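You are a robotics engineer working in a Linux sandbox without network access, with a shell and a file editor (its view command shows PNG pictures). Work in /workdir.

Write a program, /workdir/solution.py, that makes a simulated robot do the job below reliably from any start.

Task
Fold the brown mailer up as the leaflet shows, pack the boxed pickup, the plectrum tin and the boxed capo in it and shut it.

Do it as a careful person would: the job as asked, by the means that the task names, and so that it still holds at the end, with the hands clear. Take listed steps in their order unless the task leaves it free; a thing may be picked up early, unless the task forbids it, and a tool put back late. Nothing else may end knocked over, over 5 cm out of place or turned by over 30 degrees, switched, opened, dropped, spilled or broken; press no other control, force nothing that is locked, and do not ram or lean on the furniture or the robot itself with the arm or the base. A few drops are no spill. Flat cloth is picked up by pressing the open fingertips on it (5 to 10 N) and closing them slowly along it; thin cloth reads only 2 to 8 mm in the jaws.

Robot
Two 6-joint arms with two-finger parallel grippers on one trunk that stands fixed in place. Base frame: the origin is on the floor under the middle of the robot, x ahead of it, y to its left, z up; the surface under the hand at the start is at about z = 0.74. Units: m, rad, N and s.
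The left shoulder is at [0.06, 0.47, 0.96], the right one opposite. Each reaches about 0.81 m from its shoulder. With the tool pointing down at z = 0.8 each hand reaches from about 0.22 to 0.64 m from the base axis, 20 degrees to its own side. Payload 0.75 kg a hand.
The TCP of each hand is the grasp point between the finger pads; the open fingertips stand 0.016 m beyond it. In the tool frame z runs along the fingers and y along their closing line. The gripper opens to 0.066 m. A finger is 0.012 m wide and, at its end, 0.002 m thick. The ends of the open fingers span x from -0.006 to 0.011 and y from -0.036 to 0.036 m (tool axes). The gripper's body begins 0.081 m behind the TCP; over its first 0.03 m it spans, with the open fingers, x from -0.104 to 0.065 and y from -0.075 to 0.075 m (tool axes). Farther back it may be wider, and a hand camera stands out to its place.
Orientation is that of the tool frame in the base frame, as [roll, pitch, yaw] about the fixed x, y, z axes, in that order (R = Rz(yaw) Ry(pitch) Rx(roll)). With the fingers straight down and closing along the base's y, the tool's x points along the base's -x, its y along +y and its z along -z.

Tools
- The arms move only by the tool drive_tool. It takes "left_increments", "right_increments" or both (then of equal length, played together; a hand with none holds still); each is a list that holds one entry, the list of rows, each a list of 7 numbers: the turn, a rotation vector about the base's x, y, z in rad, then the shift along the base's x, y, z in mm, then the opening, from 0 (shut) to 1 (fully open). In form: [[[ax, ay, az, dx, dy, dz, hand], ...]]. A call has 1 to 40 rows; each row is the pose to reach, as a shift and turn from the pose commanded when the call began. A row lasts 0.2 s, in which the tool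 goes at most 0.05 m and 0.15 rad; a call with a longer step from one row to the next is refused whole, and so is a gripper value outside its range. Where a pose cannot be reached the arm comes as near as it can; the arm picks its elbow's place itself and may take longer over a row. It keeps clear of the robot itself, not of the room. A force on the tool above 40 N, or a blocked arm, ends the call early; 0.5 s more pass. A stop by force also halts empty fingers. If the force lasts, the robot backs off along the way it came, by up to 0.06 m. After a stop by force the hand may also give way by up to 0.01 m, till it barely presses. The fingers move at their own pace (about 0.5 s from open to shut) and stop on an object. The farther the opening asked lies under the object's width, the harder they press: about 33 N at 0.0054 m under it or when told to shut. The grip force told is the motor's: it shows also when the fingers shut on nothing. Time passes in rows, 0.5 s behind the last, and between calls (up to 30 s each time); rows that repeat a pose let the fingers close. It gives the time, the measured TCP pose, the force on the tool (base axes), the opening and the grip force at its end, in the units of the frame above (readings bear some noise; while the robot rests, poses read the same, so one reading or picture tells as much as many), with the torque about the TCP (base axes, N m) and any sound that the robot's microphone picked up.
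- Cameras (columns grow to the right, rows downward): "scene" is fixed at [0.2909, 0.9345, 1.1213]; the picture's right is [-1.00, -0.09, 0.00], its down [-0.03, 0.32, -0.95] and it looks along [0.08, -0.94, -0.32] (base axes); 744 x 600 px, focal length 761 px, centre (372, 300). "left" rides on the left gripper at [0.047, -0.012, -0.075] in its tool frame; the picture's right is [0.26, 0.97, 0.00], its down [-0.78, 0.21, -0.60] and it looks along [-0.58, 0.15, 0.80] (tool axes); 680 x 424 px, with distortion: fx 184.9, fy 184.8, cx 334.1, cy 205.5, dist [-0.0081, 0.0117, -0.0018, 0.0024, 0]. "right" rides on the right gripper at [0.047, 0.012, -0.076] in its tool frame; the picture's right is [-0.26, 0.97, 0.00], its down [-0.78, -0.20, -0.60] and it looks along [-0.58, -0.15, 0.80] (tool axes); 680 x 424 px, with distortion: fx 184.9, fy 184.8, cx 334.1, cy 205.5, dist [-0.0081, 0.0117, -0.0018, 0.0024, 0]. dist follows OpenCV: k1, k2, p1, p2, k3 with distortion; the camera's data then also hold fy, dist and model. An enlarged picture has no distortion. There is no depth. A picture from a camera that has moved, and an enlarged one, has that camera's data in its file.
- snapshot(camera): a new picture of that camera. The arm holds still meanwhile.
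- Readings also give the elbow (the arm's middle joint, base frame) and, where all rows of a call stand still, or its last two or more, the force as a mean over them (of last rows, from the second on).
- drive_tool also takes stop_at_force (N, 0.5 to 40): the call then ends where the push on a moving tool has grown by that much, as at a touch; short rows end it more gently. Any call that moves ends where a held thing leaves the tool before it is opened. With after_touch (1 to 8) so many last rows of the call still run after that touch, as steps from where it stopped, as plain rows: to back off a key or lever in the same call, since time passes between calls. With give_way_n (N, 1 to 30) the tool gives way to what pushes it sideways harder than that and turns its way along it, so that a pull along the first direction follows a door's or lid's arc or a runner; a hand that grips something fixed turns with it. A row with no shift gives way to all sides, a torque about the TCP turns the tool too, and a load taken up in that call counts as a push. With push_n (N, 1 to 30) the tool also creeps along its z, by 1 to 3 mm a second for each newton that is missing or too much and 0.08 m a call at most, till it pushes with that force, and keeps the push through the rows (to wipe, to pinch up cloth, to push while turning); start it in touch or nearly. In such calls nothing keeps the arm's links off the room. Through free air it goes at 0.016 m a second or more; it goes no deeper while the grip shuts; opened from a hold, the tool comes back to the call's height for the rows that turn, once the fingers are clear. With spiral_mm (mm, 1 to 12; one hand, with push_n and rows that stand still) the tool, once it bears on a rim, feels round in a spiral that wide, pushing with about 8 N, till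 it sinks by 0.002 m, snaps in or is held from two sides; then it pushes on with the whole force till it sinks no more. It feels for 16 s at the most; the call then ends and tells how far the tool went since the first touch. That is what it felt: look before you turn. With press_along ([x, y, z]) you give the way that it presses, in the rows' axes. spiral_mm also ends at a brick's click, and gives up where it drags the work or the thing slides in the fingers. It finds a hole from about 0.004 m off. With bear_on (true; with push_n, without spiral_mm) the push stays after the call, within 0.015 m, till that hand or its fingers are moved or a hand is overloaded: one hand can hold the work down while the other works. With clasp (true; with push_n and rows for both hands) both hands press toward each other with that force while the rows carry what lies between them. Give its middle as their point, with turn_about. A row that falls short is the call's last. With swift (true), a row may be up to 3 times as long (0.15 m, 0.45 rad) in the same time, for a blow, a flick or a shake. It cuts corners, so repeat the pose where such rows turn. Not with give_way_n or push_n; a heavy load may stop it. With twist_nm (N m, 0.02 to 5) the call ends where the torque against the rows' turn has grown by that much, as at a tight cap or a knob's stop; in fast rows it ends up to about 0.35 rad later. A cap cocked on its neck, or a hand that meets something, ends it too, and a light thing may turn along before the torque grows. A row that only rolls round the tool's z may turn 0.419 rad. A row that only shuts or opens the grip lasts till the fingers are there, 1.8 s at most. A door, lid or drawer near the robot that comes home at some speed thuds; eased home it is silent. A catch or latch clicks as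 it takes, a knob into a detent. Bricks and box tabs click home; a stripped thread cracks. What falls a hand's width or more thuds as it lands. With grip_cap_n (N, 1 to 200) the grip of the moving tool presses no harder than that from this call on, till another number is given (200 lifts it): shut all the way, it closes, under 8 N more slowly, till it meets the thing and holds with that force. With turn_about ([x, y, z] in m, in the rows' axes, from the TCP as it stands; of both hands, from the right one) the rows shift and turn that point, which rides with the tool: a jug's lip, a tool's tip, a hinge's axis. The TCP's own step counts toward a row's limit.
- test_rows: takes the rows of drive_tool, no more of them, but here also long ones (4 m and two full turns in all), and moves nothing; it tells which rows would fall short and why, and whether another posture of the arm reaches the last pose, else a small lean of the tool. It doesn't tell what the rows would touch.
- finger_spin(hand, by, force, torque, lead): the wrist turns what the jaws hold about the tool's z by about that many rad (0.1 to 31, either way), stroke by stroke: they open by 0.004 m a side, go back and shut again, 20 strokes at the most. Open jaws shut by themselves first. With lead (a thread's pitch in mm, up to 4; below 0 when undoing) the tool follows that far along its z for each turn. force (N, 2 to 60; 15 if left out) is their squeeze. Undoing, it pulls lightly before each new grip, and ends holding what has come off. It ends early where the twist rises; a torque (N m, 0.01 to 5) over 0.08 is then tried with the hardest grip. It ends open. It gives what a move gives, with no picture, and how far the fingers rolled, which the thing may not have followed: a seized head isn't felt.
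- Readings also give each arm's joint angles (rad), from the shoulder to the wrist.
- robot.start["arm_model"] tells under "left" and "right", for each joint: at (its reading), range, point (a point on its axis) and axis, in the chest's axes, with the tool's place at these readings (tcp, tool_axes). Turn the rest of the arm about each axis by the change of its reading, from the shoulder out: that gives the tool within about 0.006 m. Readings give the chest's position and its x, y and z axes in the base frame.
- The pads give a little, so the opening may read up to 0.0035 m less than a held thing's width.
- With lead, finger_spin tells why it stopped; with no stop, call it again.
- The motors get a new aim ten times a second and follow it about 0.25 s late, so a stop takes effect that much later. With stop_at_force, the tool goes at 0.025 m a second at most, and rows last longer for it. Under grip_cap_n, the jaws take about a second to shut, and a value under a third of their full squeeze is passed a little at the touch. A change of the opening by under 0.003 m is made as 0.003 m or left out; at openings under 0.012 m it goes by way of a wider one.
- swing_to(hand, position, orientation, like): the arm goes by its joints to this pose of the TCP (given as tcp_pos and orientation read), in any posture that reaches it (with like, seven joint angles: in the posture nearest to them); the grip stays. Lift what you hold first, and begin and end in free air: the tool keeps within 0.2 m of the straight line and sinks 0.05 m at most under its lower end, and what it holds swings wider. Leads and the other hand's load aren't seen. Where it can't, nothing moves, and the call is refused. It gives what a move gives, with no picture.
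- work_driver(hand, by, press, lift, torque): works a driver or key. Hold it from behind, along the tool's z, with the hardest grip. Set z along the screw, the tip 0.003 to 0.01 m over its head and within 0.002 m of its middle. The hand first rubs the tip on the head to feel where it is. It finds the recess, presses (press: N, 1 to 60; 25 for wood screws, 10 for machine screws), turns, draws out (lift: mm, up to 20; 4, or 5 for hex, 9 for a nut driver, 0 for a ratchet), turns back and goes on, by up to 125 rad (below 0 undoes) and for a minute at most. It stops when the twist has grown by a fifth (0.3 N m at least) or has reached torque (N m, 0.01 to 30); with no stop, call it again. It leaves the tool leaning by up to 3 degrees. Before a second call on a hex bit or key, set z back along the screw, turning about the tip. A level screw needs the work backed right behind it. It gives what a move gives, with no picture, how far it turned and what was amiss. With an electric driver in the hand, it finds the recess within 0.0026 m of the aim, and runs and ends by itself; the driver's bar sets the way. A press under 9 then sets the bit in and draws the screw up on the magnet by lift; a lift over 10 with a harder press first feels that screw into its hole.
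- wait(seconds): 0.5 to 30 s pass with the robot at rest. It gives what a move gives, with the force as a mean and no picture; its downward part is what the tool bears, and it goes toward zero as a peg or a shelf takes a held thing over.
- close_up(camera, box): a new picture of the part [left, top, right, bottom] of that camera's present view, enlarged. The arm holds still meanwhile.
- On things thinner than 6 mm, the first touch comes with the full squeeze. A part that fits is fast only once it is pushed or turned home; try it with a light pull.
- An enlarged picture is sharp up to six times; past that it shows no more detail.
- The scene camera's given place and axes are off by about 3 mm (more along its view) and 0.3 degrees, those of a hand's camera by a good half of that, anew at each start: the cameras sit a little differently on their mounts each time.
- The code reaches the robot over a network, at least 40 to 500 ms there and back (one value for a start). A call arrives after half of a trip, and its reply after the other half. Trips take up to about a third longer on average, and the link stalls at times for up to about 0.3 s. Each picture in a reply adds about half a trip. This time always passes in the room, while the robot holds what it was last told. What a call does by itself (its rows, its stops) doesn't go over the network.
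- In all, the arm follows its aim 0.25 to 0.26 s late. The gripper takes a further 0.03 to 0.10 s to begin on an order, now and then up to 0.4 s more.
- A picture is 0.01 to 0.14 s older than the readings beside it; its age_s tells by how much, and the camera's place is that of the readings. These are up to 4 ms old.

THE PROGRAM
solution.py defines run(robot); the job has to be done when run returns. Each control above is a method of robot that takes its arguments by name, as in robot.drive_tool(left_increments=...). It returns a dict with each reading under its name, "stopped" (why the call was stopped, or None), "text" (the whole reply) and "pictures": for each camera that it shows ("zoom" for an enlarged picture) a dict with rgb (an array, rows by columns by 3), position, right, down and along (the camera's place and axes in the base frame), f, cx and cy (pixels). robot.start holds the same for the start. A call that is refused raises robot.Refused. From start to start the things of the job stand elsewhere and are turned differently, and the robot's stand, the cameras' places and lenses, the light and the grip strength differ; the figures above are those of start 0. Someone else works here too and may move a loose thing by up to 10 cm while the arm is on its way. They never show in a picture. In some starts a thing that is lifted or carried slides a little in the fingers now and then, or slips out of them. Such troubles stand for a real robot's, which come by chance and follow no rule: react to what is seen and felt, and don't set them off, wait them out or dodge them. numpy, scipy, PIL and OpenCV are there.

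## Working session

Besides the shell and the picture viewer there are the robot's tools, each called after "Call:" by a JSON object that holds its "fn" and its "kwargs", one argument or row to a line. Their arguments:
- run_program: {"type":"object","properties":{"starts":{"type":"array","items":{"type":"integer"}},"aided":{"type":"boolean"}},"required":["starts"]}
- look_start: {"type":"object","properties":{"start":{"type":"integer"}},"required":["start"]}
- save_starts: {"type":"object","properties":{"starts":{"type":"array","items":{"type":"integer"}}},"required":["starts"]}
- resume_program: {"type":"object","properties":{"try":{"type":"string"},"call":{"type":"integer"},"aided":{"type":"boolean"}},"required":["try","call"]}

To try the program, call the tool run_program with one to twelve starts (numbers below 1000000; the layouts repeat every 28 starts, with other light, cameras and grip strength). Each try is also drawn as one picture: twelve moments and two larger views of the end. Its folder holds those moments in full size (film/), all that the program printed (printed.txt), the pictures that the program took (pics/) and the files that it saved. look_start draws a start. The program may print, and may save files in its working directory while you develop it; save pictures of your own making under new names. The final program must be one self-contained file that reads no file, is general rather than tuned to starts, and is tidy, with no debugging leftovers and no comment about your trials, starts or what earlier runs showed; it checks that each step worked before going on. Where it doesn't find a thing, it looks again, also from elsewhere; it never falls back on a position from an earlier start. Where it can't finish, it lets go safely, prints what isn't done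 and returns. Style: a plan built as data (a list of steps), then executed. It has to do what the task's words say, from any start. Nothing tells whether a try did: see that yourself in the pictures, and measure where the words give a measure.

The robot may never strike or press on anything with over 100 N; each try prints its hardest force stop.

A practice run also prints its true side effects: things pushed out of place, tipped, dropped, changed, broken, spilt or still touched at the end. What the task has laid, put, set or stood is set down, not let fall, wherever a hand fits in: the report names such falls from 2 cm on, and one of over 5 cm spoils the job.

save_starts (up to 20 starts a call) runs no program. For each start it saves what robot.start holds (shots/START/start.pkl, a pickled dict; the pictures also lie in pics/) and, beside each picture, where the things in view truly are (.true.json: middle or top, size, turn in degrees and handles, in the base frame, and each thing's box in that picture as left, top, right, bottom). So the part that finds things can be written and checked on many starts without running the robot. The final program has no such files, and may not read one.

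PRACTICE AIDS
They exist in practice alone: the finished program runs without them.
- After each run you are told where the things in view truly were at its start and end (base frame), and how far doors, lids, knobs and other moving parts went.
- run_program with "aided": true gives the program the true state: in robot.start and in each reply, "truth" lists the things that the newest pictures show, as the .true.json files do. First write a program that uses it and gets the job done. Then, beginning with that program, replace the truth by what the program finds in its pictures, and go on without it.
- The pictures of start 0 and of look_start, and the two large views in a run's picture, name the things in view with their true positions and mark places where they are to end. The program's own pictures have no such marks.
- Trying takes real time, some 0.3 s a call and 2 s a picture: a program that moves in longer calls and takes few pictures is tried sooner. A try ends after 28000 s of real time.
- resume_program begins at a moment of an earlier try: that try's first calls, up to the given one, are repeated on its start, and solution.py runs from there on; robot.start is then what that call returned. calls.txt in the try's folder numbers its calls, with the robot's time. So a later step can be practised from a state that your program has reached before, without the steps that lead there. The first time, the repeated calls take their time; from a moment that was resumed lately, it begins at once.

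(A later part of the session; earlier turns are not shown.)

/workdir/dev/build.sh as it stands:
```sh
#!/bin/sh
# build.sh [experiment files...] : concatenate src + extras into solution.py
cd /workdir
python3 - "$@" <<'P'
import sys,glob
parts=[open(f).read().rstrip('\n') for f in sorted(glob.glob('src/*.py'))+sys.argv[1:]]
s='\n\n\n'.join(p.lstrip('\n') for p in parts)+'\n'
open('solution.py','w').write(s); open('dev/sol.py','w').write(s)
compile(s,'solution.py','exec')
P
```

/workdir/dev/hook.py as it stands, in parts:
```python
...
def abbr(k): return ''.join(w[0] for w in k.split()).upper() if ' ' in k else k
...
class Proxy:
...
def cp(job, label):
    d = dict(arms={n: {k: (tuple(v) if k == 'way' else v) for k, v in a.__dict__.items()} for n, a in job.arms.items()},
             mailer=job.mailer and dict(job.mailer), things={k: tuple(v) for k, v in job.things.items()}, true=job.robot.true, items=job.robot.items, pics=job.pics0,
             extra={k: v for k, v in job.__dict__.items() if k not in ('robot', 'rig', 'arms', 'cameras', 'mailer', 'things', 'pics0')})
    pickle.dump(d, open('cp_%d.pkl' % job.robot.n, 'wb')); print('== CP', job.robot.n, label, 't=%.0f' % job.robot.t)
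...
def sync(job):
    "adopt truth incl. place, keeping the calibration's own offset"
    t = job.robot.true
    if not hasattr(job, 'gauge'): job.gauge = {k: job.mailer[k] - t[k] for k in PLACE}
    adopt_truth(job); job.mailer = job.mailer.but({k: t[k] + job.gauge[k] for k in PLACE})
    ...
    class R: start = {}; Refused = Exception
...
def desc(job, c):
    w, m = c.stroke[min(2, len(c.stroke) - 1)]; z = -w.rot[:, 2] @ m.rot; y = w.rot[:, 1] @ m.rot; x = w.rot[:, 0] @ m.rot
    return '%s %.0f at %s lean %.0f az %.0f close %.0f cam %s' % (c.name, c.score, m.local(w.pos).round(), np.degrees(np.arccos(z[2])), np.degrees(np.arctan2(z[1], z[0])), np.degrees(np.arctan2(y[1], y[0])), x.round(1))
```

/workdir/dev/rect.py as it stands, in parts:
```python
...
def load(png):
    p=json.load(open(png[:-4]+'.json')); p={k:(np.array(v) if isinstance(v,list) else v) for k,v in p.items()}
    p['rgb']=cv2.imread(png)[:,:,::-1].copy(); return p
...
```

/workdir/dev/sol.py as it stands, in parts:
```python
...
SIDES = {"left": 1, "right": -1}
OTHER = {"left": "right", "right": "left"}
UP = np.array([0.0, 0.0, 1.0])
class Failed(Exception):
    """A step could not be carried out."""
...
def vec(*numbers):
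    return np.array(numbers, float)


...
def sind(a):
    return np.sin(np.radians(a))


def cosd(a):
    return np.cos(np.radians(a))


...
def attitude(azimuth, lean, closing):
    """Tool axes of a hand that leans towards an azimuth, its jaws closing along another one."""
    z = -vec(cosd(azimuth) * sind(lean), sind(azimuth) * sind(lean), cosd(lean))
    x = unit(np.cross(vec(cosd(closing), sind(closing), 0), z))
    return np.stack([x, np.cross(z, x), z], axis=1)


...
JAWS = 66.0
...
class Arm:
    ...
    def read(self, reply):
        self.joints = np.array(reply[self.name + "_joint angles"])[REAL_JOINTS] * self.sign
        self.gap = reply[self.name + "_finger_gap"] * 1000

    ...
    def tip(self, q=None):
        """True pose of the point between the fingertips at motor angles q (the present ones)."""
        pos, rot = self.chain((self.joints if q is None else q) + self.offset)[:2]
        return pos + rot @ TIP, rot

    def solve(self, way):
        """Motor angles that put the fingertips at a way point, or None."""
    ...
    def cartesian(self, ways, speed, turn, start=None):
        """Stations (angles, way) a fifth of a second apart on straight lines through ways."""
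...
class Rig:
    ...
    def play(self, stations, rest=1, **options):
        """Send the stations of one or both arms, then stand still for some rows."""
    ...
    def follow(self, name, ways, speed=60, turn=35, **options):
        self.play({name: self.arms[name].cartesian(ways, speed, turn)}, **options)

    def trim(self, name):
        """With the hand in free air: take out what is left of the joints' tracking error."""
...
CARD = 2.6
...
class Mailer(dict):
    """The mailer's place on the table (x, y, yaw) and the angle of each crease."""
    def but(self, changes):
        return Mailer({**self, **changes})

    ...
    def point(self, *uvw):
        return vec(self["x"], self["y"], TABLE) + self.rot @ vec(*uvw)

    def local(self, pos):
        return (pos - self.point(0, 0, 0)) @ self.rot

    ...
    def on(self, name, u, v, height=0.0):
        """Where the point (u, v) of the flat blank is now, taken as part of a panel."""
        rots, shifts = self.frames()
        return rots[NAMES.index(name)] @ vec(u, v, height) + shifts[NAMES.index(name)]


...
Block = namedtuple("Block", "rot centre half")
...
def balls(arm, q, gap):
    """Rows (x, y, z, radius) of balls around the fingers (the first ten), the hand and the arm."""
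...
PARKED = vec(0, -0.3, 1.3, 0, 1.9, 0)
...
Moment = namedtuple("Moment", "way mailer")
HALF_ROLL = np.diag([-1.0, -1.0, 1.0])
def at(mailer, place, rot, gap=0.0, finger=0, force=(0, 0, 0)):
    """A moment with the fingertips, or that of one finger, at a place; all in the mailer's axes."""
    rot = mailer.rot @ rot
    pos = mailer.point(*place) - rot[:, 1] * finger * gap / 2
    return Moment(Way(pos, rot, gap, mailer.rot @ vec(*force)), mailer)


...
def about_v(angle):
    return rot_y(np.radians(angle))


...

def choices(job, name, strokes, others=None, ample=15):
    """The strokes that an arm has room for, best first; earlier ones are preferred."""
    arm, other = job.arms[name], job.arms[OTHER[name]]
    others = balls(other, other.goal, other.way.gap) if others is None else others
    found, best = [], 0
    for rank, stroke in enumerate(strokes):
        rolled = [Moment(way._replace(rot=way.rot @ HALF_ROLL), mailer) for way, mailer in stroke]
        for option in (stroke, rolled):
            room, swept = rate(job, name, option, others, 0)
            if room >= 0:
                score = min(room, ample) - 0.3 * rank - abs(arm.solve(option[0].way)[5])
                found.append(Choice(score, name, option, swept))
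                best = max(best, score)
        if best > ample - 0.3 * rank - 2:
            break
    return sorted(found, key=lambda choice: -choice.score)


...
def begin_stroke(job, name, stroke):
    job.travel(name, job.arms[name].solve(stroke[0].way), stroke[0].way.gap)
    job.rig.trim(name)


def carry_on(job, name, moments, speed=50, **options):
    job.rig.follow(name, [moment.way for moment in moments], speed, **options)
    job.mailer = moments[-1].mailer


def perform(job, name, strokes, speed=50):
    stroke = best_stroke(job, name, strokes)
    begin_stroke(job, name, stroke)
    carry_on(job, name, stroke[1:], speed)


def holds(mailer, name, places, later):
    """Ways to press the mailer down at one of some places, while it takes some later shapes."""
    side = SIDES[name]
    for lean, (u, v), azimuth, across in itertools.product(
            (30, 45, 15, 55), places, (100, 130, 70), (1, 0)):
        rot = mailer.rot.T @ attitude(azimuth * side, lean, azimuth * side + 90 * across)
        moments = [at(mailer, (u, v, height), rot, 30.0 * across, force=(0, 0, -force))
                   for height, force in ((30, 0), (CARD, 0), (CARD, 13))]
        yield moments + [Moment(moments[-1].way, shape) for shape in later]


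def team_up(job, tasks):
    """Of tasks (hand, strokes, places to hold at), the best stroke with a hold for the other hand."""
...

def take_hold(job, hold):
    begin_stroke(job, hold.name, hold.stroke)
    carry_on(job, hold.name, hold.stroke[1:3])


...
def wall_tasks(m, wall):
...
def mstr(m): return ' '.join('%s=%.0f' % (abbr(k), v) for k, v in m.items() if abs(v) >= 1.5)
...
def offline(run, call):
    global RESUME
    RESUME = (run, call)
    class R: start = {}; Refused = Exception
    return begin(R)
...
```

View /workdir/dev/m.png

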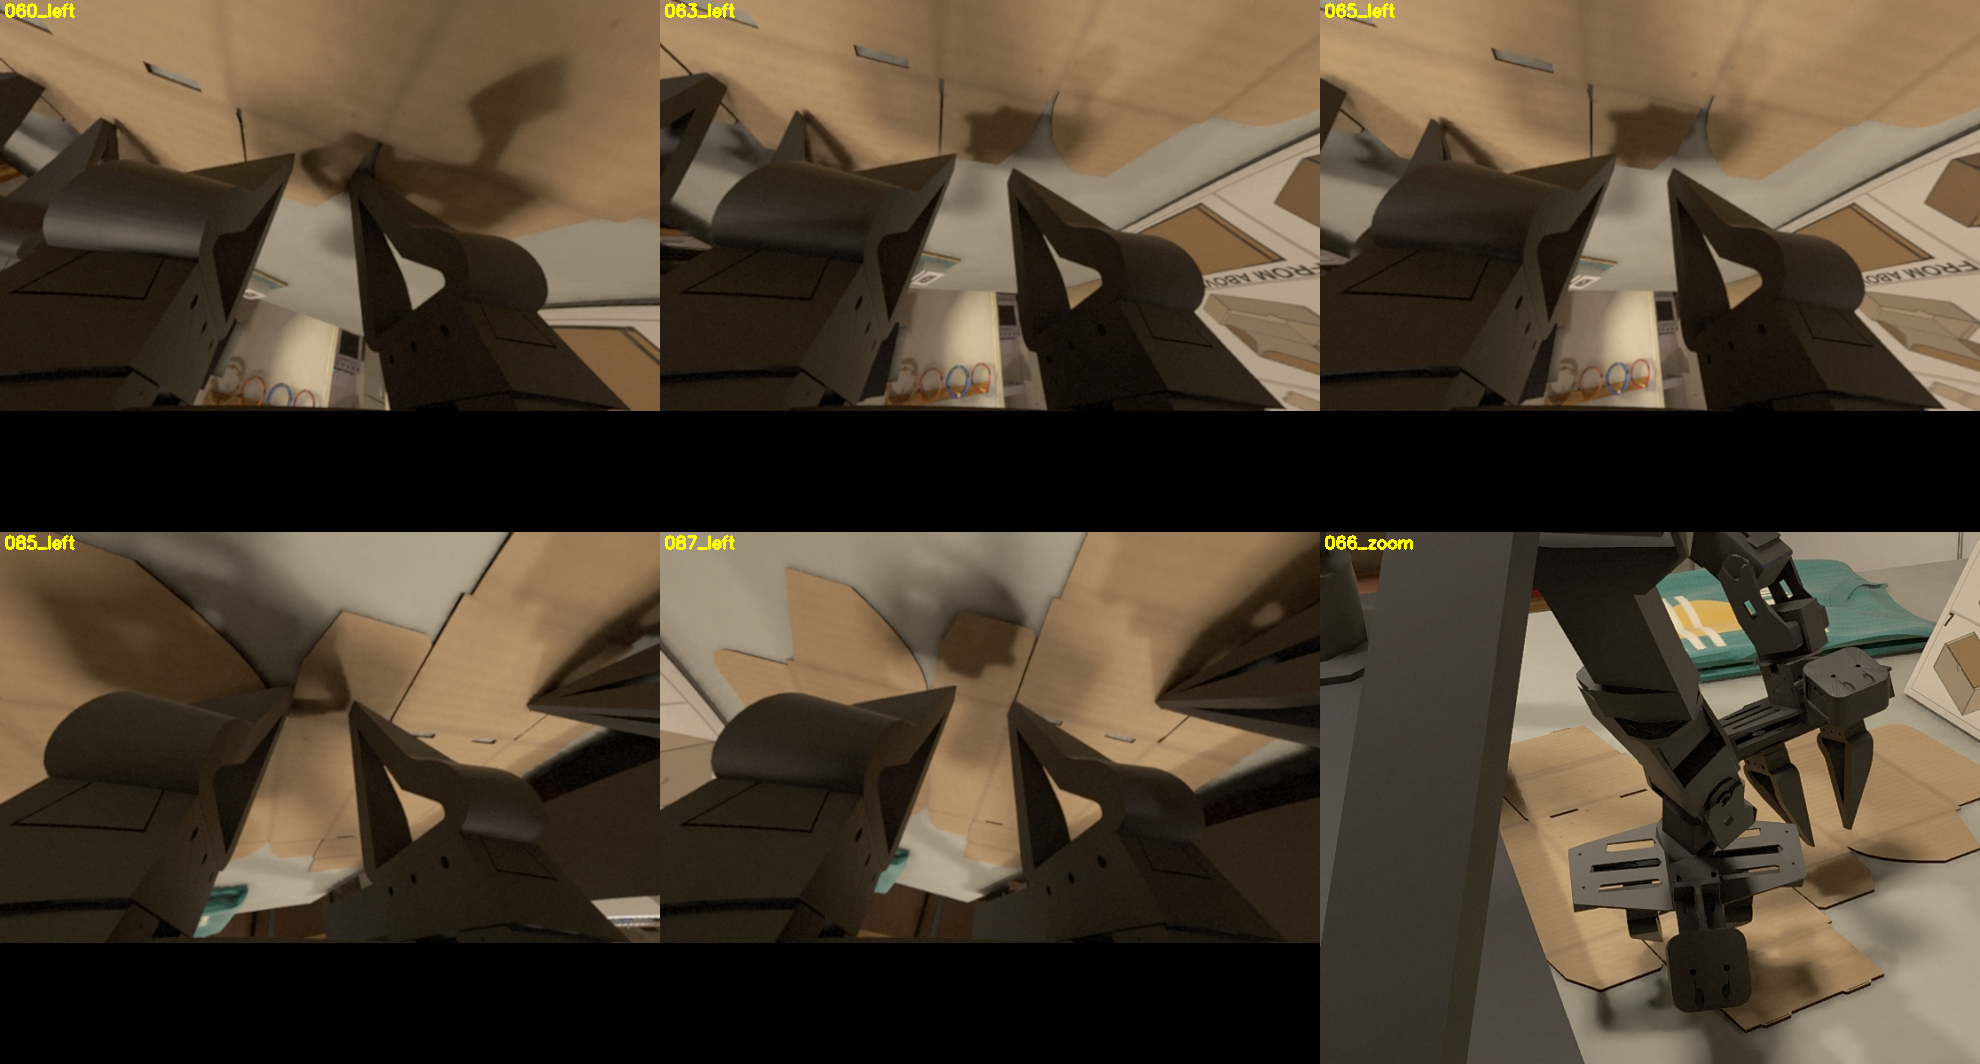

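```bash
cd /workdir && cat > dev/x.py <<'E'
RESUME = ('011_start2',39)
def T(job,*keys): return ' '.join('%s=%.1f'%(abbr(k),job.robot.true[k]) for k in keys)
def experiment(job):
    sync(job)
    work,hold=team_up(job,wall_tasks(job.mailer,'back')); print(desc(job,work),'|',desc(job,hold))
    take_hold(job,hold); R=job.arms['right']; w0=R.way
    first=True
    for tilt,push,press,anchor in ((10,6,3,13),(10,10,3,20),(0,10,3,20),(20,10,3,20),(-5,10,3,20)):
        job.rig.follow('right',[w0._replace(force=vec(0,0,-anchor))])
        sync(job); m=job.mailer
        rot=about_v(tilt)@attitude(90,10,0)@HALF_ROLL
        def mo(u,w,push=0,press=0): return at(m,(u,-113,w),rot,50,-1,(-push,0,-press))
        st=[mo(136,25),mo(136,1),mo(136,1,0,press),mo(130,1,2,press),mo(130,1,push,press)]
        if first: begin_stroke(job,'left',st)
        else: carry_on(job,'left',st[:1]); job.rig.trim('left')
        first=False
        print('tilt',tilt,'push',push,'press',press,'anchor',anchor)
        def show(tag):
            job.robot.snapshot(camera='left'); a=job.arms['left']; p,r=a.tip()
            print('  ',job.robot.n,tag,m.local(p-r[:,1]*a.gap/2),'gap %.1f'%a.gap,T(job,'x','y','yaw','back','right back ear'))
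        carry_on(job,'left',st[1:3],30); show('down')
        carry_on(job,'left',st[3:],15); show('push')
        for w in (1,3,6,12):
            carry_on(job,'left',[mo(130,w,push,0)],15); show('w%d'%w)
        carry_on(job,'left',[mo(130,12,0,0),mo(136,25)],30)
E
sh dev/build.sh dev/hook.py dev/x.py
```

```text
(no output)
```

Call:
{"fn": "resume_program", "kwargs": {
  "try": "011_start2",
  "call": 39,
  "aided": true
}}

```text
start 2: the program ran to its end; ended at 177 s after 81 calls; force stops 0; side effects: wj box right side is still touched; picture: runs/018_start2/film.png
truly, at the start (base frame, m): brown mailer middle [0.307, 0.152, 0.741], turned -79.0 degrees; boxed pickup middle [0.437, -0.263, 0.758], turned -101.0 degrees; brown mailer inside top [0.311, 0.153, 0.743], turned -79.0 degrees; plectrum tin middle [0.358, -0.243, 0.756], turned -110.0 degrees; boxed capo middle [0.282, -0.224, 0.756], turned -99.0 degrees; brown mailer back wall middle [0.402, 0.17, 0.741], turned to -0.0 degrees (shut 90.0, open 0.0); brown mailer right outer wall middle [0.331, 0.021, 0.741], turned to 0.0 degrees (shut 90.0, open 0.0); brown mailer right back ear middle [0.423, 0.049, 0.741], turned to 0.0 degrees (shut 90.0, open 0.0); brown mailer right wall top middle [0.338, -0.018, 0.741], turned to 0.0 degrees (shut 90.0, open 0.0); brown mailer front wall middle [0.212, 0.135, 0.741], turned to 0.0 degrees (shut 90.0, open 0.0); brown mailer right front ear middle [0.235, 0.014, 0.741], turned to -0.0 degrees (shut 90.0, open 0.0); brown mailer right inner wall middle [0.345, -0.055, 0.741], turned to 0.0 degrees (shut 90.0, open 0.0); brown mailer lid middle [0.496, 0.188, 0.741], turned to -0.0 degrees (shut 90.0, open 0.0); brown mailer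 right lid wing middle [0.517, 0.076, 0.741], turned to 0.0 degrees (shut 90.0, open 0.0); brown mailer left outer wall middle [0.282, 0.284, 0.741], turned to 0.0 degrees (shut 90.0, open 0.0); brown mailer left back ear middle [0.378, 0.29, 0.741], turned to 0.0 degrees (shut 90.0, open 0.0)
truly, at the end (base frame, m): brown mailer middle [0.287, 0.157, 0.742], turned -75.0 degrees; boxed pickup middle [0.437, -0.263, 0.758], turned -101.0 degrees; brown mailer inside top [0.291, 0.158, 0.743], turned -75.0 degrees; plectrum tin middle [0.358, -0.243, 0.756], turned -110.0 degrees; boxed capo middle [0.282, -0.224, 0.756], turned -99.0 degrees; brown mailer right back ear middle [0.411, 0.064, 0.742], turned to 0.0 degrees (shut 90.0, open 0.0); brown mailer right outer wall middle [0.322, 0.027, 0.741], turned to -0.0 degrees (shut 90.0, open 0.0); brown mailer right wall top middle [0.333, -0.01, 0.741], turned to 0.3 degrees (shut 90.0, open 0.0); brown mailer right front ear middle [0.227, 0.013, 0.742], turned to 0.0 degrees (shut 90.0, open 0.0); brown mailer right inner wall middle [0.343, -0.047, 0.742], turned to -0.0 degrees (shut 90.0, open 0.0); brown mailer right lid wing middle [0.503, 0.098, 0.742], turned to 0.1 degrees (shut 90.0, open 0.0); brown mailer back wall middle [0.38, 0.182, 0.742], turned to -0.0 degrees (shut 90.0, open 0.0); brown mailer lid middle [0.472, 0.208, 0.742], turned to 0.0 degrees (shut 90.0, open 0.0); brown mailer front wall middle [0.193, 0.131, 0.742], turned to 0.0 degrees (shut 90.0, open 0.0); brown mailer tuck flap middle [0.561, 0.232, 0.742], turned to 0.1 degrees (shut 90.0, open 0.0); brown mailer left back ear middle [0.346, 0.3, 0.742], turned to -0.0 degrees (shut 90.0, open 0.0)
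truly, parts that move: brown mailer back wall turns from 90 (shut) to 0 (open) degrees: -0 at the start, -0 to 6.6 on the way, -0 at the end; brown mailer right outer wall turns from 90 (shut) to 0 (open) degrees: 0 at the start, 0 to 0 on the way, -0 at the end; brown mailer right back ear turns from 90 (shut) to 0 (open) degrees: 0 at the start, 0 to 4.3 on the way, 0 at the end; brown mailer right wall top turns from 90 (shut) to 0 (open) degrees: 0 at the start, 0 to 0.3 on the way, 0.3 at the end; brown mailer front wall turns from 90 (shut) to 0 (open) degrees: 0 at the start, 0 to 0 on the way, 0 at the end; brown mailer right front ear turns from 90 (shut) to 0 (open) degrees: -0 at the start, -0 to -0 on the way, 0 at the end; brown mailer right inner wall turns from 90 (shut) to 0 (open) degrees: 0 at the start, 0 to 0 on the way, -0 at the end; brown mailer lid turns from 90 (shut) to 0 (open) degrees: -0 at the start, -0.1 to 0.3 on the way, 0 at the end
1 [ 129.8 -108.3    0.4] gap 51.5 x=304.0 y=155.0 yaw=11.0 back=-0.0 RBE=0.3
   52 w3 [ 129.5 -108.9    0.9] gap 51.5 x=303.0 y=155.0 yaw=11.0 back=0.1 RBE=0.6
   54 w6 [ 129.  -108.1    3. ] gap 51.1 x=302.0 y=155.0 yaw=12.0 back=1.3 RBE=1.5
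   56 w12 [ 128.1 -107.1    6.1] gap 51.1 x=302.0 y=156.0 yaw=12.0 back=4.1 RBE=3.6
tilt 10 push 10 press 3 anchor 20
   62 down [ 136.3 -112.2    0.9] gap 49.7 x=301.0 y=156.0 yaw=12.0 back=0.1 RBE=0.8
   64 push [ 127.6 -108.9    1.1] gap 52.2 x=297.0 y=156.0 yaw=13.0 back=0.1 RBE=0.7
   66 w1 [ 126.6 -107.3    0.9] gap 51.8 x=295.0 y=156.0 yaw=13.0 back=0.2 RBE=0.6
   68 w3 [ 126.9 -107.7    2. ] gap 51.8 x=295.0 y=156.0 yaw=13.0 back=0.2 RBE=0.8
   70 w6 [ 125.5 -105.2    1.7] gap 52.2 x=293.0 y=156.0 yaw=14.0 back=1.2 RBE=0.7
   72 w12 [ 125.8 -105.8    9.1] gap 51.8 x=293.0 y=156.0 yaw=14.0 back=6.0 RBE=3.7
tilt 0 push 10 press 3 anchor 20
   77 down [ 135.9 -112.6    3. ] gap 50.0 x=293.0 y=156.0 yaw=14.0 back=-0.0 RBE=-0.0
   79 push [  95.7 -122.8    3. ] gap 50.4 x=293.0 y=156.0 yaw=14.0 back=-0.0 RBE=-0.0
   81 w1 [  87.  -127.1    3.5] gap 50.0 x=293.0 y=156.0 yaw=14.0 back=-0.0 RBE=-0.0
   83 w3 [  83.5 -128.8    3.5] gap 50.0 x=293.0 y=156.0 yaw=14.0 back=-0.0 RBE=0.0
   85 w6 [  80.9 -128.4    3.1] gap 50.0 x=293.0 y=156.0 yaw=14.0 back=-0.0 RBE=0.0
   87 w12 [  75.5 -125.1    3.7] gap 50.0 x=293.0 y=156.0 yaw=14.0 back=-0.0 RBE=0.0
tilt 20 push 10 press 3 anchor 20
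   93 down [ 136.8 -112.9    0.7] gap 49.3 x=293.0 y=156.0 yaw=14.0 back=-0.0 RBE=0.0
   95 push [ 129.3 -109.9    0.9] gap 52.2 x=291.0 y=156.0 yaw=14.0 back=-0.0 RBE=0.1
   97 w1 [ 128.9 -108.6    1.9] gap 52.2 x=289.0 y=157.0 yaw=15.0 back=0.1 RBE=0.2
   99 w3 [ 128.2 -107.7    1.4] gap 52.2 x=288.0 y=157.0 yaw=15.0 back=0.1 RBE=0.4
   101 w6 [ 127.9 -107.5    4.1] gap 52.2 x=288.0 y=157.0 yaw=15.0 back=2.2 RBE=1.4
   103 w12 [ 127.3 -106.8   10.3] gap 52.2 x=287.0 y=157.0 yaw=15.0 back=6.6 RBE=4.3
tilt -5 push 10 press 3 anchor 20
   109 down [ 136.9 -113.3    7.3] gap 50.0 x=287.0 y=157.0 yaw=15.0 back=-0.0 RBE=-0.0
   111 push [ 114.  -116.7    7.1] gap 48.2 x=287.0 y=157.0 yaw=15.0 back=-0.0 RBE=0.0
   113 w1 [  79.6 -131.3    7.4] gap 50.0 x=287.0 y=157.0 yaw=15.0 back=-0.0 RBE=0.0
   115 w3 [  79.5 -130.9    7.1] gap 50.0 x=287.0 y=157.0 yaw=15.0 back=-0.0 RBE=0.0
   117 w6 [  79.5 -130.9    7.1] gap 50.0 x=287.0 y=157.0 yaw=15.0 back=-0.0 RBE=0.0
   119 w12 [  78.5 -126.9    6.7] gap 50.0 x=287.0 y=157.0 yaw=15.0 back=-0.0 RBE=0.0
```

```bash
cd /workdir && cat > dev/x.py <<'E'
RESUME = ('011_start2',39)
def T(job,*keys): return ' '.join('%s=%.1f'%(abbr(k),job.robot.true[k]) for k in keys)
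def experiment(job):
    sync(job)
    work,hold=team_up(job,wall_tasks(job.mailer,'back')); print(desc(job,work),'|',desc(job,hold))
    take_hold(job,hold); R=job.arms['right']; w0=R.way
    job.rig.follow('right',[w0._replace(force=vec(0,0,-18))]); job.robot.snapshot(camera='left'); sync(job); cp(job,'held')
    m=job.mailer; push=8
    def mo(a,du=0,dw=0,push=0,press=0):
        rot=about_v(15-0.6*a)@attitude(90,10,0)@HALF_ROLL
        return at(m.but({'back':a}),(61.5+68.3*cosd(a)+du,-113,68.3*sind(a)+1+dw),rot,50,-1,(-push*cosd(a),0,-press-push*sind(a)))
    st=[mo(0,6,25),mo(0,6),mo(0,6,0,0,3),mo(0,0,0,2,3),mo(0,0,0,push,3)]
    begin_stroke(job,'left',st)
    def show(tag):
        job.robot.snapshot(camera='left'); a=job.arms['left']; p,r=a.tip(); f=m.local(p-r[:,1]*a.gap/2)
        print('  ',job.robot.n,tag,f,'r %.1f a %.1f'%(np.hypot(f[0]-61.5,f[2]-1),np.degrees(np.arctan2(f[2]-1,f[0]-61.5))),'gap %.1f'%a.gap,T(job,'x','y','yaw','back','right back ear','lid'))
    carry_on(job,'left',st[1:],25); show('push')
    for a in (10,20,30,40,50,58):
        carry_on(job,'left',[mo(a,push=push)],25); show('a%d'%a)
    carry_on(job,'left',[mo(58),mo(58,-15,10)],30); show('released'); job.robot.wait(seconds=20); show('20 s'); sync(job); cp(job,'lifted')
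E
sh dev/build.sh dev/hook.py dev/x.py
```

```text
(no output)
```

Call:
{"fn": "resume_program", "kwargs": {
  "try": "011_start2",
  "call": 39,
  "aided": true
}}

```text
start 2: the program ran to its end; ended at 142 s after 24 calls; force stops 0; side effects: wj box right side is still touched; picture: runs/019_start2/film.png
truly, at the start (base frame, m): brown mailer middle [0.307, 0.152, 0.741], turned -79.0 degrees; boxed pickup middle [0.437, -0.263, 0.758], turned -101.0 degrees; brown mailer inside top [0.311, 0.153, 0.743], turned -79.0 degrees; plectrum tin middle [0.358, -0.243, 0.756], turned -110.0 degrees; boxed capo middle [0.282, -0.224, 0.756], turned -99.0 degrees; brown mailer back wall middle [0.402, 0.17, 0.741], turned to -0.0 degrees (shut 90.0, open 0.0); brown mailer right outer wall middle [0.331, 0.021, 0.741], turned to 0.0 degrees (shut 90.0, open 0.0); brown mailer right back ear middle [0.423, 0.049, 0.741], turned to 0.0 degrees (shut 90.0, open 0.0); brown mailer right wall top middle [0.338, -0.018, 0.741], turned to 0.0 degrees (shut 90.0, open 0.0); brown mailer front wall middle [0.212, 0.135, 0.741], turned to 0.0 degrees (shut 90.0, open 0.0); brown mailer right front ear middle [0.235, 0.014, 0.741], turned to -0.0 degrees (shut 90.0, open 0.0); brown mailer right inner wall middle [0.345, -0.055, 0.741], turned to 0.0 degrees (shut 90.0, open 0.0); brown mailer lid middle [0.496, 0.188, 0.741], turned to -0.0 degrees (shut 90.0, open 0.0); brown mailer right lid wing middle [0.517, 0.076, 0.741], turned to 0.0 degrees (shut 90.0, open 0.0); brown mailer left outer wall middle [0.282, 0.284, 0.741], turned to 0.0 degrees (shut 90.0, open 0.0); brown mailer left back ear middle [0.378, 0.29, 0.741], turned to 0.0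 degrees (shut 90.0, open 0.0)
truly, at the end (base frame, m): brown mailer middle [0.295, 0.156, 0.742], turned -76.0 degrees; boxed pickup middle [0.437, -0.263, 0.758], turned -101.0 degrees; brown mailer inside top [0.299, 0.157, 0.743], turned -76.0 degrees; plectrum tin middle [0.358, -0.243, 0.756], turned -110.0 degrees; boxed capo middle [0.282, -0.224, 0.756], turned -99.0 degrees; brown mailer right outer wall middle [0.327, 0.026, 0.741], turned to -0.0 degrees (shut 90.0, open 0.0); brown mailer right wall top middle [0.336, -0.012, 0.741], turned to 0.3 degrees (shut 90.0, open 0.0); brown mailer right front ear middle [0.232, 0.014, 0.742], turned to 0.1 degrees (shut 90.0, open 0.0); brown mailer right back ear middle [0.417, 0.059, 0.743], turned to -0.1 degrees (shut 90.0, open 0.0); brown mailer right inner wall middle [0.346, -0.049, 0.742], turned to -0.0 degrees (shut 90.0, open 0.0); brown mailer back wall middle [0.389, 0.179, 0.743], turned to 3.1 degrees (shut 90.0, open 0.0); brown mailer front wall middle [0.201, 0.132, 0.742], turned to 0.0 degrees (shut 90.0, open 0.0); brown mailer right lid wing middle [0.509, 0.091, 0.748], turned to -0.1 degrees (shut 90.0, open 0.0); brown mailer lid middle [0.482, 0.202, 0.748], turned to -0.8 degrees (shut 90.0, open 0.0); brown mailer left back ear middle [0.359, 0.298, 0.743], turned to -0.0 degrees (shut 90.0, open 0.0); brown mailer tuck flap middle [0.571, 0.224, 0.751], turned to -0.2 degrees (shut 90.0, open 0.0)
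truly, parts that move: brown mailer back wall turns from 90 (shut) to 0 (open) degrees: -0 at the start, -0 to 18 on the way, 3.1 at the end; brown mailer right outer wall turns from 90 (shut) to 0 (open) degrees: 0 at the start, 0 to 0 on the way, -0 at the end; brown mailer right back ear turns from 90 (shut) to 0 (open) degrees: 0 at the start, -0.1 to 11.1 on the way, -0.1 at the end; brown mailer right wall top turns from 90 (shut) to 0 (open) degrees: 0 at the start, 0 to 0.3 on the way, 0.3 at the end; brown mailer front wall turns from 90 (shut) to 0 (open) degrees: 0 at the start, 0 to 0 on the way, 0 at the end; brown mailer right front ear turns from 90 (shut) to 0 (open) degrees: -0 at the start, -0 to 0.1 on the way, 0.1 at the end; brown mailer right inner wall turns from 90 (shut) to 0 (open) degrees: 0 at the start, 0 to 0 on the way, -0 at the end; brown mailer lid turns from 90 (shut) to 0 (open) degrees: -0 at the start, -0.8 to -0 on the way, -0.8 at the end
left 14 at [ 118. -111.    4.] lean 18 az 57 close -0 cam [-0.   1.  -0.3] | right 7 at [ -35. -125.    3.] lean 30 az -111 close -21 cam [0.3 0.8 0.5]
== CP 43 held t=101
   47 push [ 129.3 -109.     0.9] r 67.8 a -0.1 gap 51.8 x=304.0 y=154.0 yaw=11.0 back=-0.0 RBE=0.0 lid=0.0
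   49 a10 [ 126.8 -104.7    7.9] r 65.7 a 6.0 gap 51.5 x=299.0 y=155.0 yaw=13.0 back=4.7 RBE=4.0 lid=-0.0
   51 a20 [ 124.7 -103.4   17. ] r 65.2 a 14.2 gap 51.5 x=298.0 y=155.0 yaw=13.0 back=11.7 RBE=7.5 lid=-0.0
   53 a30 [ 121.6 -101.8   24.8] r 64.6 a 21.7 gap 51.5 x=296.0 y=156.0 yaw=14.0 back=18.0 RBE=11.1 lid=-0.0
   55 a40 [  78.7 -118.1   30.1] r 33.8 a 59.4 gap 50.0 x=295.0 y=156.0 yaw=14.0 back=3.1 RBE=-0.1 lid=-0.8
   57 a50 [  76.6 -115.3   37.2] r 39.2 a 67.4 gap 50.0 x=295.0 y=156.0 yaw=14.0 back=3.1 RBE=-0.1 lid=-0.8
   59 a58 [  74.2 -114.    43.9] r 44.7 a 73.5 gap 50.0 x=295.0 y=156.0 yaw=14.0 back=3.1 RBE=-0.1 lid=-0.8
   61 released [  82.6 -111.4   65.6] r 67.9 a 71.9 gap 50.0 x=295.0 y=156.0 yaw=14.0 back=3.1 RBE=-0.1 lid=-0.8
   63 20 s [  82.6 -111.4   65.6] r 67.9 a 71.9 gap 50.0 x=295.0 y=156.0 yaw=14.0 back=3.1 RBE=-0.1 lid=-0.8
== CP 63 lifted t=142
```

```bash
cd /workdir
cat > dev/x.py <<'E'
RESUME = ('019_start2',43)
def T(job,*keys): return ' '.join('%s=%.1f'%(abbr(k),job.robot.true[k]) for k in keys)
def braced(job,name,moments,speed,share=0.45):
    arm,other=job.arms[name],job.arms[OTHER[name]]
    st=arm.cartesian([m.way for m in moments],speed,35)
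    so=[(other.goal,other.way._replace(force=vec(*(-share*w.force[:2]),other.way.force[2]))) for q,w in st]
    job.rig.play({name:st,OTHER[name]:so}); job.mailer=moments[-1].mailer
def experiment(job):
    R=job.arms['right']; w0=R.way
    job.rig.follow('right',[w0._replace(force=vec(0,0,-25))]); job.robot.snapshot(camera='left'); sync(job)
    m=job.mailer; push=13
    def mo(a,du=0,dw=0,push=0,press=0):
        rot=about_v(18-0.6*a)@attitude(90,10,0)@HALF_ROLL; lift=min(a/18,1)*3.3*(push>0)
        return at(m.but({'back':a}),(61.5+68.3*cosd(a)+du,-111,68.3*sind(a)+1+dw),rot,50,-1,(-push*cosd(a)-lift*sind(a),0,-press-push*sind(a)+lift*cosd(a)))
    st=[mo(0,6,25),mo(0,6),mo(0,6,0,0,3),mo(0,0,0,2,3),mo(0,0,0,push,3)]
    begin_stroke(job,'left',st)
    def show(tag):
        job.robot.snapshot(camera='left'); a=job.arms['left']; p,r=a.tip(); f=m.local(p-r[:,1]*a.gap/2)
        print('  ',job.robot.n,tag,f,'r %.1f a %.1f'%(np.hypot(f[0]-61.5,f[2]-1),np.degrees(np.arctan2(f[2]-1,f[0]-61.5))),'gap %.1f'%a.gap,T(job,'x','y','yaw','back','right back ear','lid'),np.array(job.rig.reply['right_contact_force']),np.array(job.rig.reply['left_contact_force']))
    braced(job,'left',st[1:],25); show('push')
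    for a in (10,20,30,40,50):
        braced(job,'left',[mo(a,push=push)],25); show('a%d'%a)
    braced(job,'left',[mo(42,push=10),mo(33,push=3),mo(33),mo(33,8,8)],30); show('released'); job.robot.wait(seconds=20); show('20 s'); sync(job); cp(job,'lifted')
E
sh dev/build.sh dev/hook.py dev/x.py
```

```text
(no output)
```

Call:
{"fn": "resume_program", "kwargs": {
  "try": "019_start2",
  "call": 43,
  "aided": true
}}

```text
start 2: the program ran to its end; ended at 143 s after 20 calls; force stops 0; side effects: wj box right side is still touched; picture: runs/020_start2/film.png
truly, at the start (base frame, m): brown mailer middle [0.307, 0.152, 0.741], turned -79.0 degrees; boxed pickup middle [0.437, -0.263, 0.758], turned -101.0 degrees; brown mailer inside top [0.311, 0.153, 0.743], turned -79.0 degrees; plectrum tin middle [0.358, -0.243, 0.756], turned -110.0 degrees; boxed capo middle [0.282, -0.224, 0.756], turned -99.0 degrees; brown mailer back wall middle [0.402, 0.17, 0.741], turned to -0.0 degrees (shut 90.0, open 0.0); brown mailer right outer wall middle [0.331, 0.021, 0.741], turned to 0.0 degrees (shut 90.0, open 0.0); brown mailer right back ear middle [0.423, 0.049, 0.741], turned to 0.0 degrees (shut 90.0, open 0.0); brown mailer right wall top middle [0.338, -0.018, 0.741], turned to 0.0 degrees (shut 90.0, open 0.0); brown mailer front wall middle [0.212, 0.135, 0.741], turned to 0.0 degrees (shut 90.0, open 0.0); brown mailer right front ear middle [0.235, 0.014, 0.741], turned to -0.0 degrees (shut 90.0, open 0.0); brown mailer right inner wall middle [0.345, -0.055, 0.741], turned to 0.0 degrees (shut 90.0, open 0.0); brown mailer lid middle [0.496, 0.188, 0.741], turned to -0.0 degrees (shut 90.0, open 0.0); brown mailer right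 lid wing middle [0.517, 0.076, 0.741], turned to 0.0 degrees (shut 90.0, open 0.0); brown mailer left outer wall middle [0.282, 0.284, 0.741], turned to 0.0 degrees (shut 90.0, open 0.0); brown mailer left back ear middle [0.378, 0.29, 0.741], turned to 0.0 degrees (shut 90.0, open 0.0)
truly, at the end (base frame, m): brown mailer middle [0.299, 0.155, 0.742], turned -77.0 degrees; boxed pickup middle [0.437, -0.263, 0.758], turned -101.0 degrees; brown mailer inside top [0.303, 0.156, 0.743], turned -77.0 degrees; plectrum tin middle [0.358, -0.243, 0.756], turned -110.0 degrees; boxed capo middle [0.282, -0.224, 0.756], turned -99.0 degrees; brown mailer right outer wall middle [0.329, 0.024, 0.741], turned to -0.0 degrees (shut 90.0, open 0.0); brown mailer right wall top middle [0.338, -0.014, 0.741], turned to 0.4 degrees (shut 90.0, open 0.0); brown mailer right back ear middle [0.419, 0.057, 0.747], turned to -0.0 degrees (shut 90.0, open 0.0); brown mailer right front ear middle [0.233, 0.014, 0.742], turned to 1.2 degrees (shut 90.0, open 0.0); brown mailer right inner wall middle [0.347, -0.051, 0.742], turned to -0.0 degrees (shut 90.0, open 0.0); brown mailer right lid wing middle [0.511, 0.088, 0.76], turned to 0.0 degrees (shut 90.0, open 0.0); brown mailer back wall middle [0.393, 0.177, 0.747], turned to 8.9 degrees (shut 90.0, open 0.0); brown mailer lid middle [0.485, 0.198, 0.76], turned to -2.2 degrees (shut 90.0, open 0.0); brown mailer front wall middle [0.205, 0.133, 0.742], turned to 0.0 degrees (shut 90.0, open 0.0); brown mailer tuck flap middle [0.574, 0.219, 0.77], turned to -0.0 degrees (shut 90.0, open 0.0); brown mailer left back ear middle [0.364, 0.296, 0.747], turned to -0.0 degrees (shut 90.0, open 0.0)
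truly, parts that move: brown mailer back wall turns from 90 (shut) to 0 (open) degrees: -0 at the start, -0 to 39.6 on the way, 8.9 at the end; brown mailer right outer wall turns from 90 (shut) to 0 (open) degrees: 0 at the start, 0 to 2.5 on the way, -0 at the end; brown mailer right back ear turns from 90 (shut) to 0 (open) degrees: 0 at the start, 0 to 9.2 on the way, -0 at the end; brown mailer right wall top turns from 90 (shut) to 0 (open) degrees: 0 at the start, 0 to 0.4 on the way, 0.4 at the end; brown mailer front wall turns from 90 (shut) to 0 (open) degrees: 0 at the start, 0 to 0 on the way, 0 at the end; brown mailer right front ear turns from 90 (shut) to 0 (open) degrees: -0 at the start, -0 to 2.4 on the way, 1.2 at the end; brown mailer right inner wall turns from 90 (shut) to 0 (open) degrees: 0 at the start, 0 to 0 on the way, -0 at the end; brown mailer lid turns from 90 (shut) to 0 (open) degrees: -0 at the start, -2.2 to -0 on the way, -2.2 at the end
   49 push [ 127.7 -104.6    0.8] r 66.2 a -0.1 gap 52.9 x=301.0 y=155.0 yaw=12.0 back=-0.0 RBE=0.0 lid=0.0 [-7.2 -2.8 30.3] [24.2 -1.  -3.2]
   51 a10 [ 125.7 -103.5   13.3] r 65.4 a 10.8 gap 52.6 x=299.0 y=155.0 yaw=13.0 back=8.9 RBE=4.5 lid=0.0 [-4.8 -1.2 30.2] [29.3 -3.6 -4.5]
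   53 a20 [ 123.2 -103.4   23.5] r 65.6 a 20.0 gap 52.6 x=299.0 y=155.0 yaw=13.0 back=17.5 RBE=8.4 lid=0.0 [-6.5 -2.6 31.6] [25.7 -2.4 -2.7]
   55 a30 [ 118.5 -103.3   33.6] r 65.7 a 29.8 gap 52.6 x=299.0 y=155.0 yaw=13.0 back=27.5 RBE=9.1 lid=0.0 [-5.7 -1.9 29.7] [23.6 -3.5  0.1]
   57 a40 [ 109.6 -106.    45. ] r 65.2 a 42.5 gap 52.2 x=299.0 y=155.0 yaw=13.0 back=39.6 RBE=9.2 lid=0.0 [-5.7 -1.5 31.4] [20.9 -3.1  5.3]
   59 a50 [  48.6 -121.7   33.9] r 35.4 a 111.4 gap 50.0 x=299.0 y=155.0 yaw=13.0 back=8.9 RBE=-0.0 lid=-2.2 [-4.7 -1.2 29. ] [  7.8 -10.8  -5.2]
   61 released [ 127.  -111.4   47.2] r 80.1 a 35.2 gap 50.0 x=299.0 y=155.0 yaw=13.0 back=8.9 RBE=-0.0 lid=-2.2 [ 2.8  3.1 23.2] [-7.5  6.7  0. ]
   63 20 s [ 127.  -111.4   47.2] r 80.1 a 35.2 gap 50.0 x=299.0 y=155.0 yaw=13.0 back=8.9 RBE=-0.0 lid=-2.2 [ 2.8  3.1 23.2] [-7.5  6.7  0. ]
== CP 63 lifted t=142
```

```bash
cd /workdir
python3 - <<'E'
s=open('src/g_stroke.py').read()
a=s.index('def carry_on'); b=s.index('def perform')
s=s[:a]+'''def carry_on(job, name, moments, speed=50, **options):
    """Follow moments of a stroke; if the other hand holds the mailer, it braces against them."""
    other = job.arms[OTHER[name]]
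    stations = {name: job.arms[name].cartesian([moment.way for moment in moments], speed, 35)}
    if other.way.force[2] < 0:
        stations[other.name] = [
            (other.goal, other.way._replace(force=vec(*-0.45 * way.force[:2], other.way.force[2])))
            for _, way in stations[name]]
    job.rig.play(stations, **options)
    job.mailer = moments[-1].mailer


'''+s[b:]
a=s.index('def holds'); b=s.index('def take_hold')
s=s[:a]+'''def holds(mailer, name, places, press, later):
    """Ways to press the mailer down at one of some places, while it takes some later shapes."""
    shoulder = vec(60, 470 * SIDES[name], 0)
    for (u, v), lean, turn, across in itertools.product(
            places, (30, 42, 15, 52), (0, -25, 25, -50, 50), (1, 0)):
        back = shoulder - mailer.point(u, v, 0)
        azimuth = np.degrees(np.arctan2(back[1], back[0])) - mailer["yaw"] + turn
        rot = attitude(azimuth, lean, azimuth + 90 * across)
        level = CARD + 5 * sind(lean) * across
        moments = [at(mailer, (u, v, level + height), rot, 24.0 * across, force=(0, 0, -force))
                   for height, force in ((25, 0), (0, 0), (0, press))]
        yield moments + [Moment(moments[-1].way, shape) for shape in later]


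# A job for two hands: one makes one of some strokes, the other presses at one of some places.
Task = namedtuple("Task", "name strokes places press")


def team_up(job, tasks):
    """The best stroke of some tasks, with a hold for the other hand."""
    best = (-np.inf, None, None)
    for rank, (name, strokes, places, press) in enumerate(tasks):
        parked = balls(job.arms[OTHER[name]], PARKED, JAWS)
        for work in choices(job, name, strokes, parked)[:4]:
            shapes = [moment.mailer for moment in work.stroke[::-2]]
            options = holds(job.mailer, OTHER[name], places, press, shapes)
            for hold in choices(job, OTHER[name], options, work.swept, 7, 0.03)[:1]:
                best = max(best, (min(work.score, hold.score + 5) - rank, work, hold),
                           key=lambda entry: entry[0])
            if best[0] > 6:
                return best[1:]
    if best[1] is None:
        raise Failed("no room for both hands")
    return best[1:]


'''+s[b:]
s=s.replace("def choices(job, name, strokes, others=None, ample=15):","def choices(job, name, strokes, others=None, ample=15, dislike=0.3):")
s=s.replace("min(room, ample) - 0.3 * rank - abs(arm.solve(option[0].way)[5])","min(room, ample) - dislike * rank - abs(arm.solve(option[0].way)[5]) / 3")
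s=s.replace("if best > ample - 0.3 * rank - 2:","if best > ample - dislike * rank - 1:")
open('src/g_stroke.py','w').write(s)
E
cat > src/h_fold.py <<'E'
# ------------------------------------------------------------------ folding

def lift_stroke(m, wall, v, lean, end):
    """A finger pushes on the top edge of a wall that lies on the table and takes it up by friction."""
    out, start = (1 if wall == "back" else -1), m[wall]
    height = 68.3 if abs(v) > 95 else 70.7
    low = 5 * sind(abs(lean)) - height * sind(start)

    def moment(angle, spare, rise, push, press=0.0):
        tilt = 18 - 0.6 * (angle - start)
        rot = about_v(tilt * out) @ attitude(90, lean, 90 - 90 * out)
        radial, onward = vec(cosd(angle), 0, sind(angle)), vec(-sind(angle), 0, cosd(angle))
        place = vec(61.5 + spare + low * np.tan(np.radians(tilt)), v, low + rise) + height * radial
        force = onward * np.clip((angle - start) / 5.5, 0, min(3.3, push / 3)) - radial * push
        return at(m.but({wall: angle}), place * vec(out, 1, 1), rot, 50.0, 1,
                  (force - UP * press) * vec(out, 1, 1))

    stroke = [moment(start, 7, 25 - low, 0), moment(start, 7, 0, 0), moment(start, 7, 0, 0, 3),
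              moment(start, 0, 0, 2, 3), moment(start, 0, 0, 12, 3)]
    stroke += [moment(angle, 0, 0, 12) for angle in np.linspace(start, end, 4)[1:]]
    return stroke + [moment(end - 12, 0, 0, 7), moment(end - 21, 0, 0, 0),
                     moment(end - 21, 5, 20 - low, 0)]


def lift_back_tasks(m):
    """The back wall's top edge is free only in the notches between the ears and the wings."""
    return [Task(name, [lift_stroke(m, "back", 111 * side, lean, 36) for lean in leans],
                 [(u, v * side) for u in (-35, -10) for v in (85, 115, 140)], 24)
            for name, side, leans in (("left", -1, (10, 0, -15, 25, -30, 40)),
                                      ("right", -1, (-30, -42)), ("left", 1, (10, 25, 40)))]


def wing_push(m, side, azimuth, leans, end):
    """The shut fingers reach under a wing and raise the back wall with the lid."""
    start = m["back"]

    def moment(angle, depth, spare=0.0):
        rot = attitude(azimuth * side, np.interp(angle, (start, start + 35), leans),
                       azimuth * side + 90)
        shape = m.but({"back": angle})
        edge = m.local(shape.on(("right wing", "left wing")[side > 0], 204, 147.7 * side,
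                                -11 - spare))
        tip = edge + rot[:, 2] * min(depth, (edge[2] - 5) / -rot[2, 2])
        return at(shape, tip, rot)

    angles = np.linspace(start, end, int((end - start) / 12) + 2)
    stroke = [moment(start, -25, 5), moment(start, 25, 5)]
    stroke += [moment(angle, 38) for angle in (*angles[1:], end - 12, end - 24, end - 34)]
    return stroke + [moment(end - 34, -20, 5)]


def raise_back_tasks(m, end):
    return [Task(name, [wing_push(m, side, azimuth, leans, end)
                        for leans in ((50, 68), (45, 60)) for azimuth in (90, 110, 70, 125)],
                 [(u, -v * side) for u, v in ((0, 45), (-25, 45), (0, 65), (-25, 65), (-25, 10))], 20)
            for name, side in SIDES.items()]
E
cat > dev/t4.py <<'E'
import sys; sys.path.insert(0,'dev')
from sol import *
job=offline('011_start2',39); L=pickle.load(open('dev/layouts.pkl','rb'))
for s in range(28):
    job.things={k:Block(*v) for k,v in L[s].items() if k!='M'}
    out='%2d %-22s'%(s,mstr(L[s]['M']))
    for a,f in ((0,lift_back_tasks),(13,lambda m:raise_back_tasks(m,118))):
        job.mailer=Mailer(L[s]['M']).but({'back':a}); t=time.time()
        try: w,h=team_up(job,f(job.mailer)); out+=' | %s %2.0f %2.0f %s %.1fs'%(w.name[0],w.score,h.score,job.mailer.local(h.stroke[1].way.pos)[:2].round(),time.time()-t)
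        except Failed as e: out+=' | ------- %.1fs'%(time.time()-t)
    print(out)
E
sh dev/build.sh dev/hook.py dev/x.py && python3 dev/t4.py
```

```text
 0 x=319 y=145 yaw=-7     | l 13  6 [-35. -85.] 0.1s | r 14  3 [ 0. 45.] 1.1s
 1 x=308 y=75 yaw=21      | l 14  6 [-35. -85.] 0.0s | l 12  3 [ -0. -45.] 0.5s
 2 x=307 y=152 yaw=11     | l 15  5 [-35. -85.] 0.1s | l 14  1 [  0. -45.] 2.2s
 3 x=316 y=243 yaw=34     | l 15  6 [-35. -85.] 0.0s | l 10  3 [-25. -65.] 0.1s
 4 x=324 y=123 yaw=-34    | r  9  6 [-35. -85.] 0.0s | r 11  5 [-0. 45.] 1.8s
 5 x=316 y=123 yaw=-17    | l  7  6 [-35. -85.] 0.0s | r 13  3 [ 0. 45.] 1.7s
 6 x=335 y=203 yaw=37     | l 15  6 [-35. -85.] 0.0s | l 10  5 [-25. -45.] 0.1s
 7 x=335 y=184 yaw=11     | l 15  7 [-35. -85.] 0.0s | l 14  4 [-25. -45.] 0.2s
 8 x=341 y=294 yaw=10     | l 15  5 [ -35. -115.] 0.0s | ------- 0.1s
 9 x=285 y=149 yaw=19     | l 15  6 [-35. -85.] 0.1s | l 12 -5 [-25. -65.] 2.6s
10 x=348 y=236 yaw=4      | l 15  7 [-35. -85.] 0.0s | l 14  1 [-25. -65.] 0.2s
11 x=338 y=235 yaw=13     | l 15  6 [-35. -85.] 0.0s | l 14  2 [-25. -65.] 0.2s
12 x=349 y=96 yaw=13      | l 13  7 [-35. -85.] 0.1s | l 14  6 [ -0. -45.] 0.1s
13 x=284 y=104 yaw=22     | l 15  6 [-35. -85.] 0.0s | l 12 -0 [-25. -65.] 2.1s
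14 x=338 y=289 yaw=5      | l 15  5 [ -35. -115.] 0.0s | ------- 0.1s
15 x=299 y=243 yaw=-26    | r 15  6 [-35. -85.] 0.5s | r 10  7 [-0. 45.] 0.4s
16 x=336 y=137 yaw=38     | l 15  6 [-35. -85.] 0.0s | l  6  6 [  0. -45.] 0.1s
17 x=326 y=37 yaw=18      | l 13  7 [-35. -85.] 0.0s | l 14  5 [-25. -45.] 0.3s
18 x=312 y=187 yaw=37     | l 15  6 [-35. -85.] 0.0s | l  3  4 [-25. -45.] 0.2s
19 x=404 y=171 yaw=28     | l 14  6 [-35. -85.] 0.0s | l 14  5 [-25. -45.] 0.1s
20 x=383 y=263 yaw=23     | l 15  5 [ -35. -115.] 0.0s | ------- 0.1s
21 x=370 y=291 yaw=-15    | l 15  5 [ -35. -115.] 0.0s | ------- 0.1s
22 x=368 y=244 yaw=8      | l 15  7 [-35. -85.] 0.0s | l 14  1 [-25. -65.] 0.1s
23 x=311 y=141 yaw=23     | l 15  7 [-35. -85.] 0.0s | l 12  4 [ -0. -45.] 0.4s
24 x=288 y=138 yaw=-15    | l 14  4 [ -35. -140.] 0.2s | r 14  3 [-25.  45.] 0.9s
25 x=294 y=119 yaw=-10    | l 13  6 [-35. -85.] 0.1s | r 14  1 [-25.  65.] 1.1s
26 x=310 y=74 yaw=9       | l 13  6 [-35. -85.] 0.0s | l 14  1 [ -0. -65.] 1.9s
27 x=380 y=251 yaw=10     | l 14  7 [-35. -85.] 0.0s | ------- 0.1s
```

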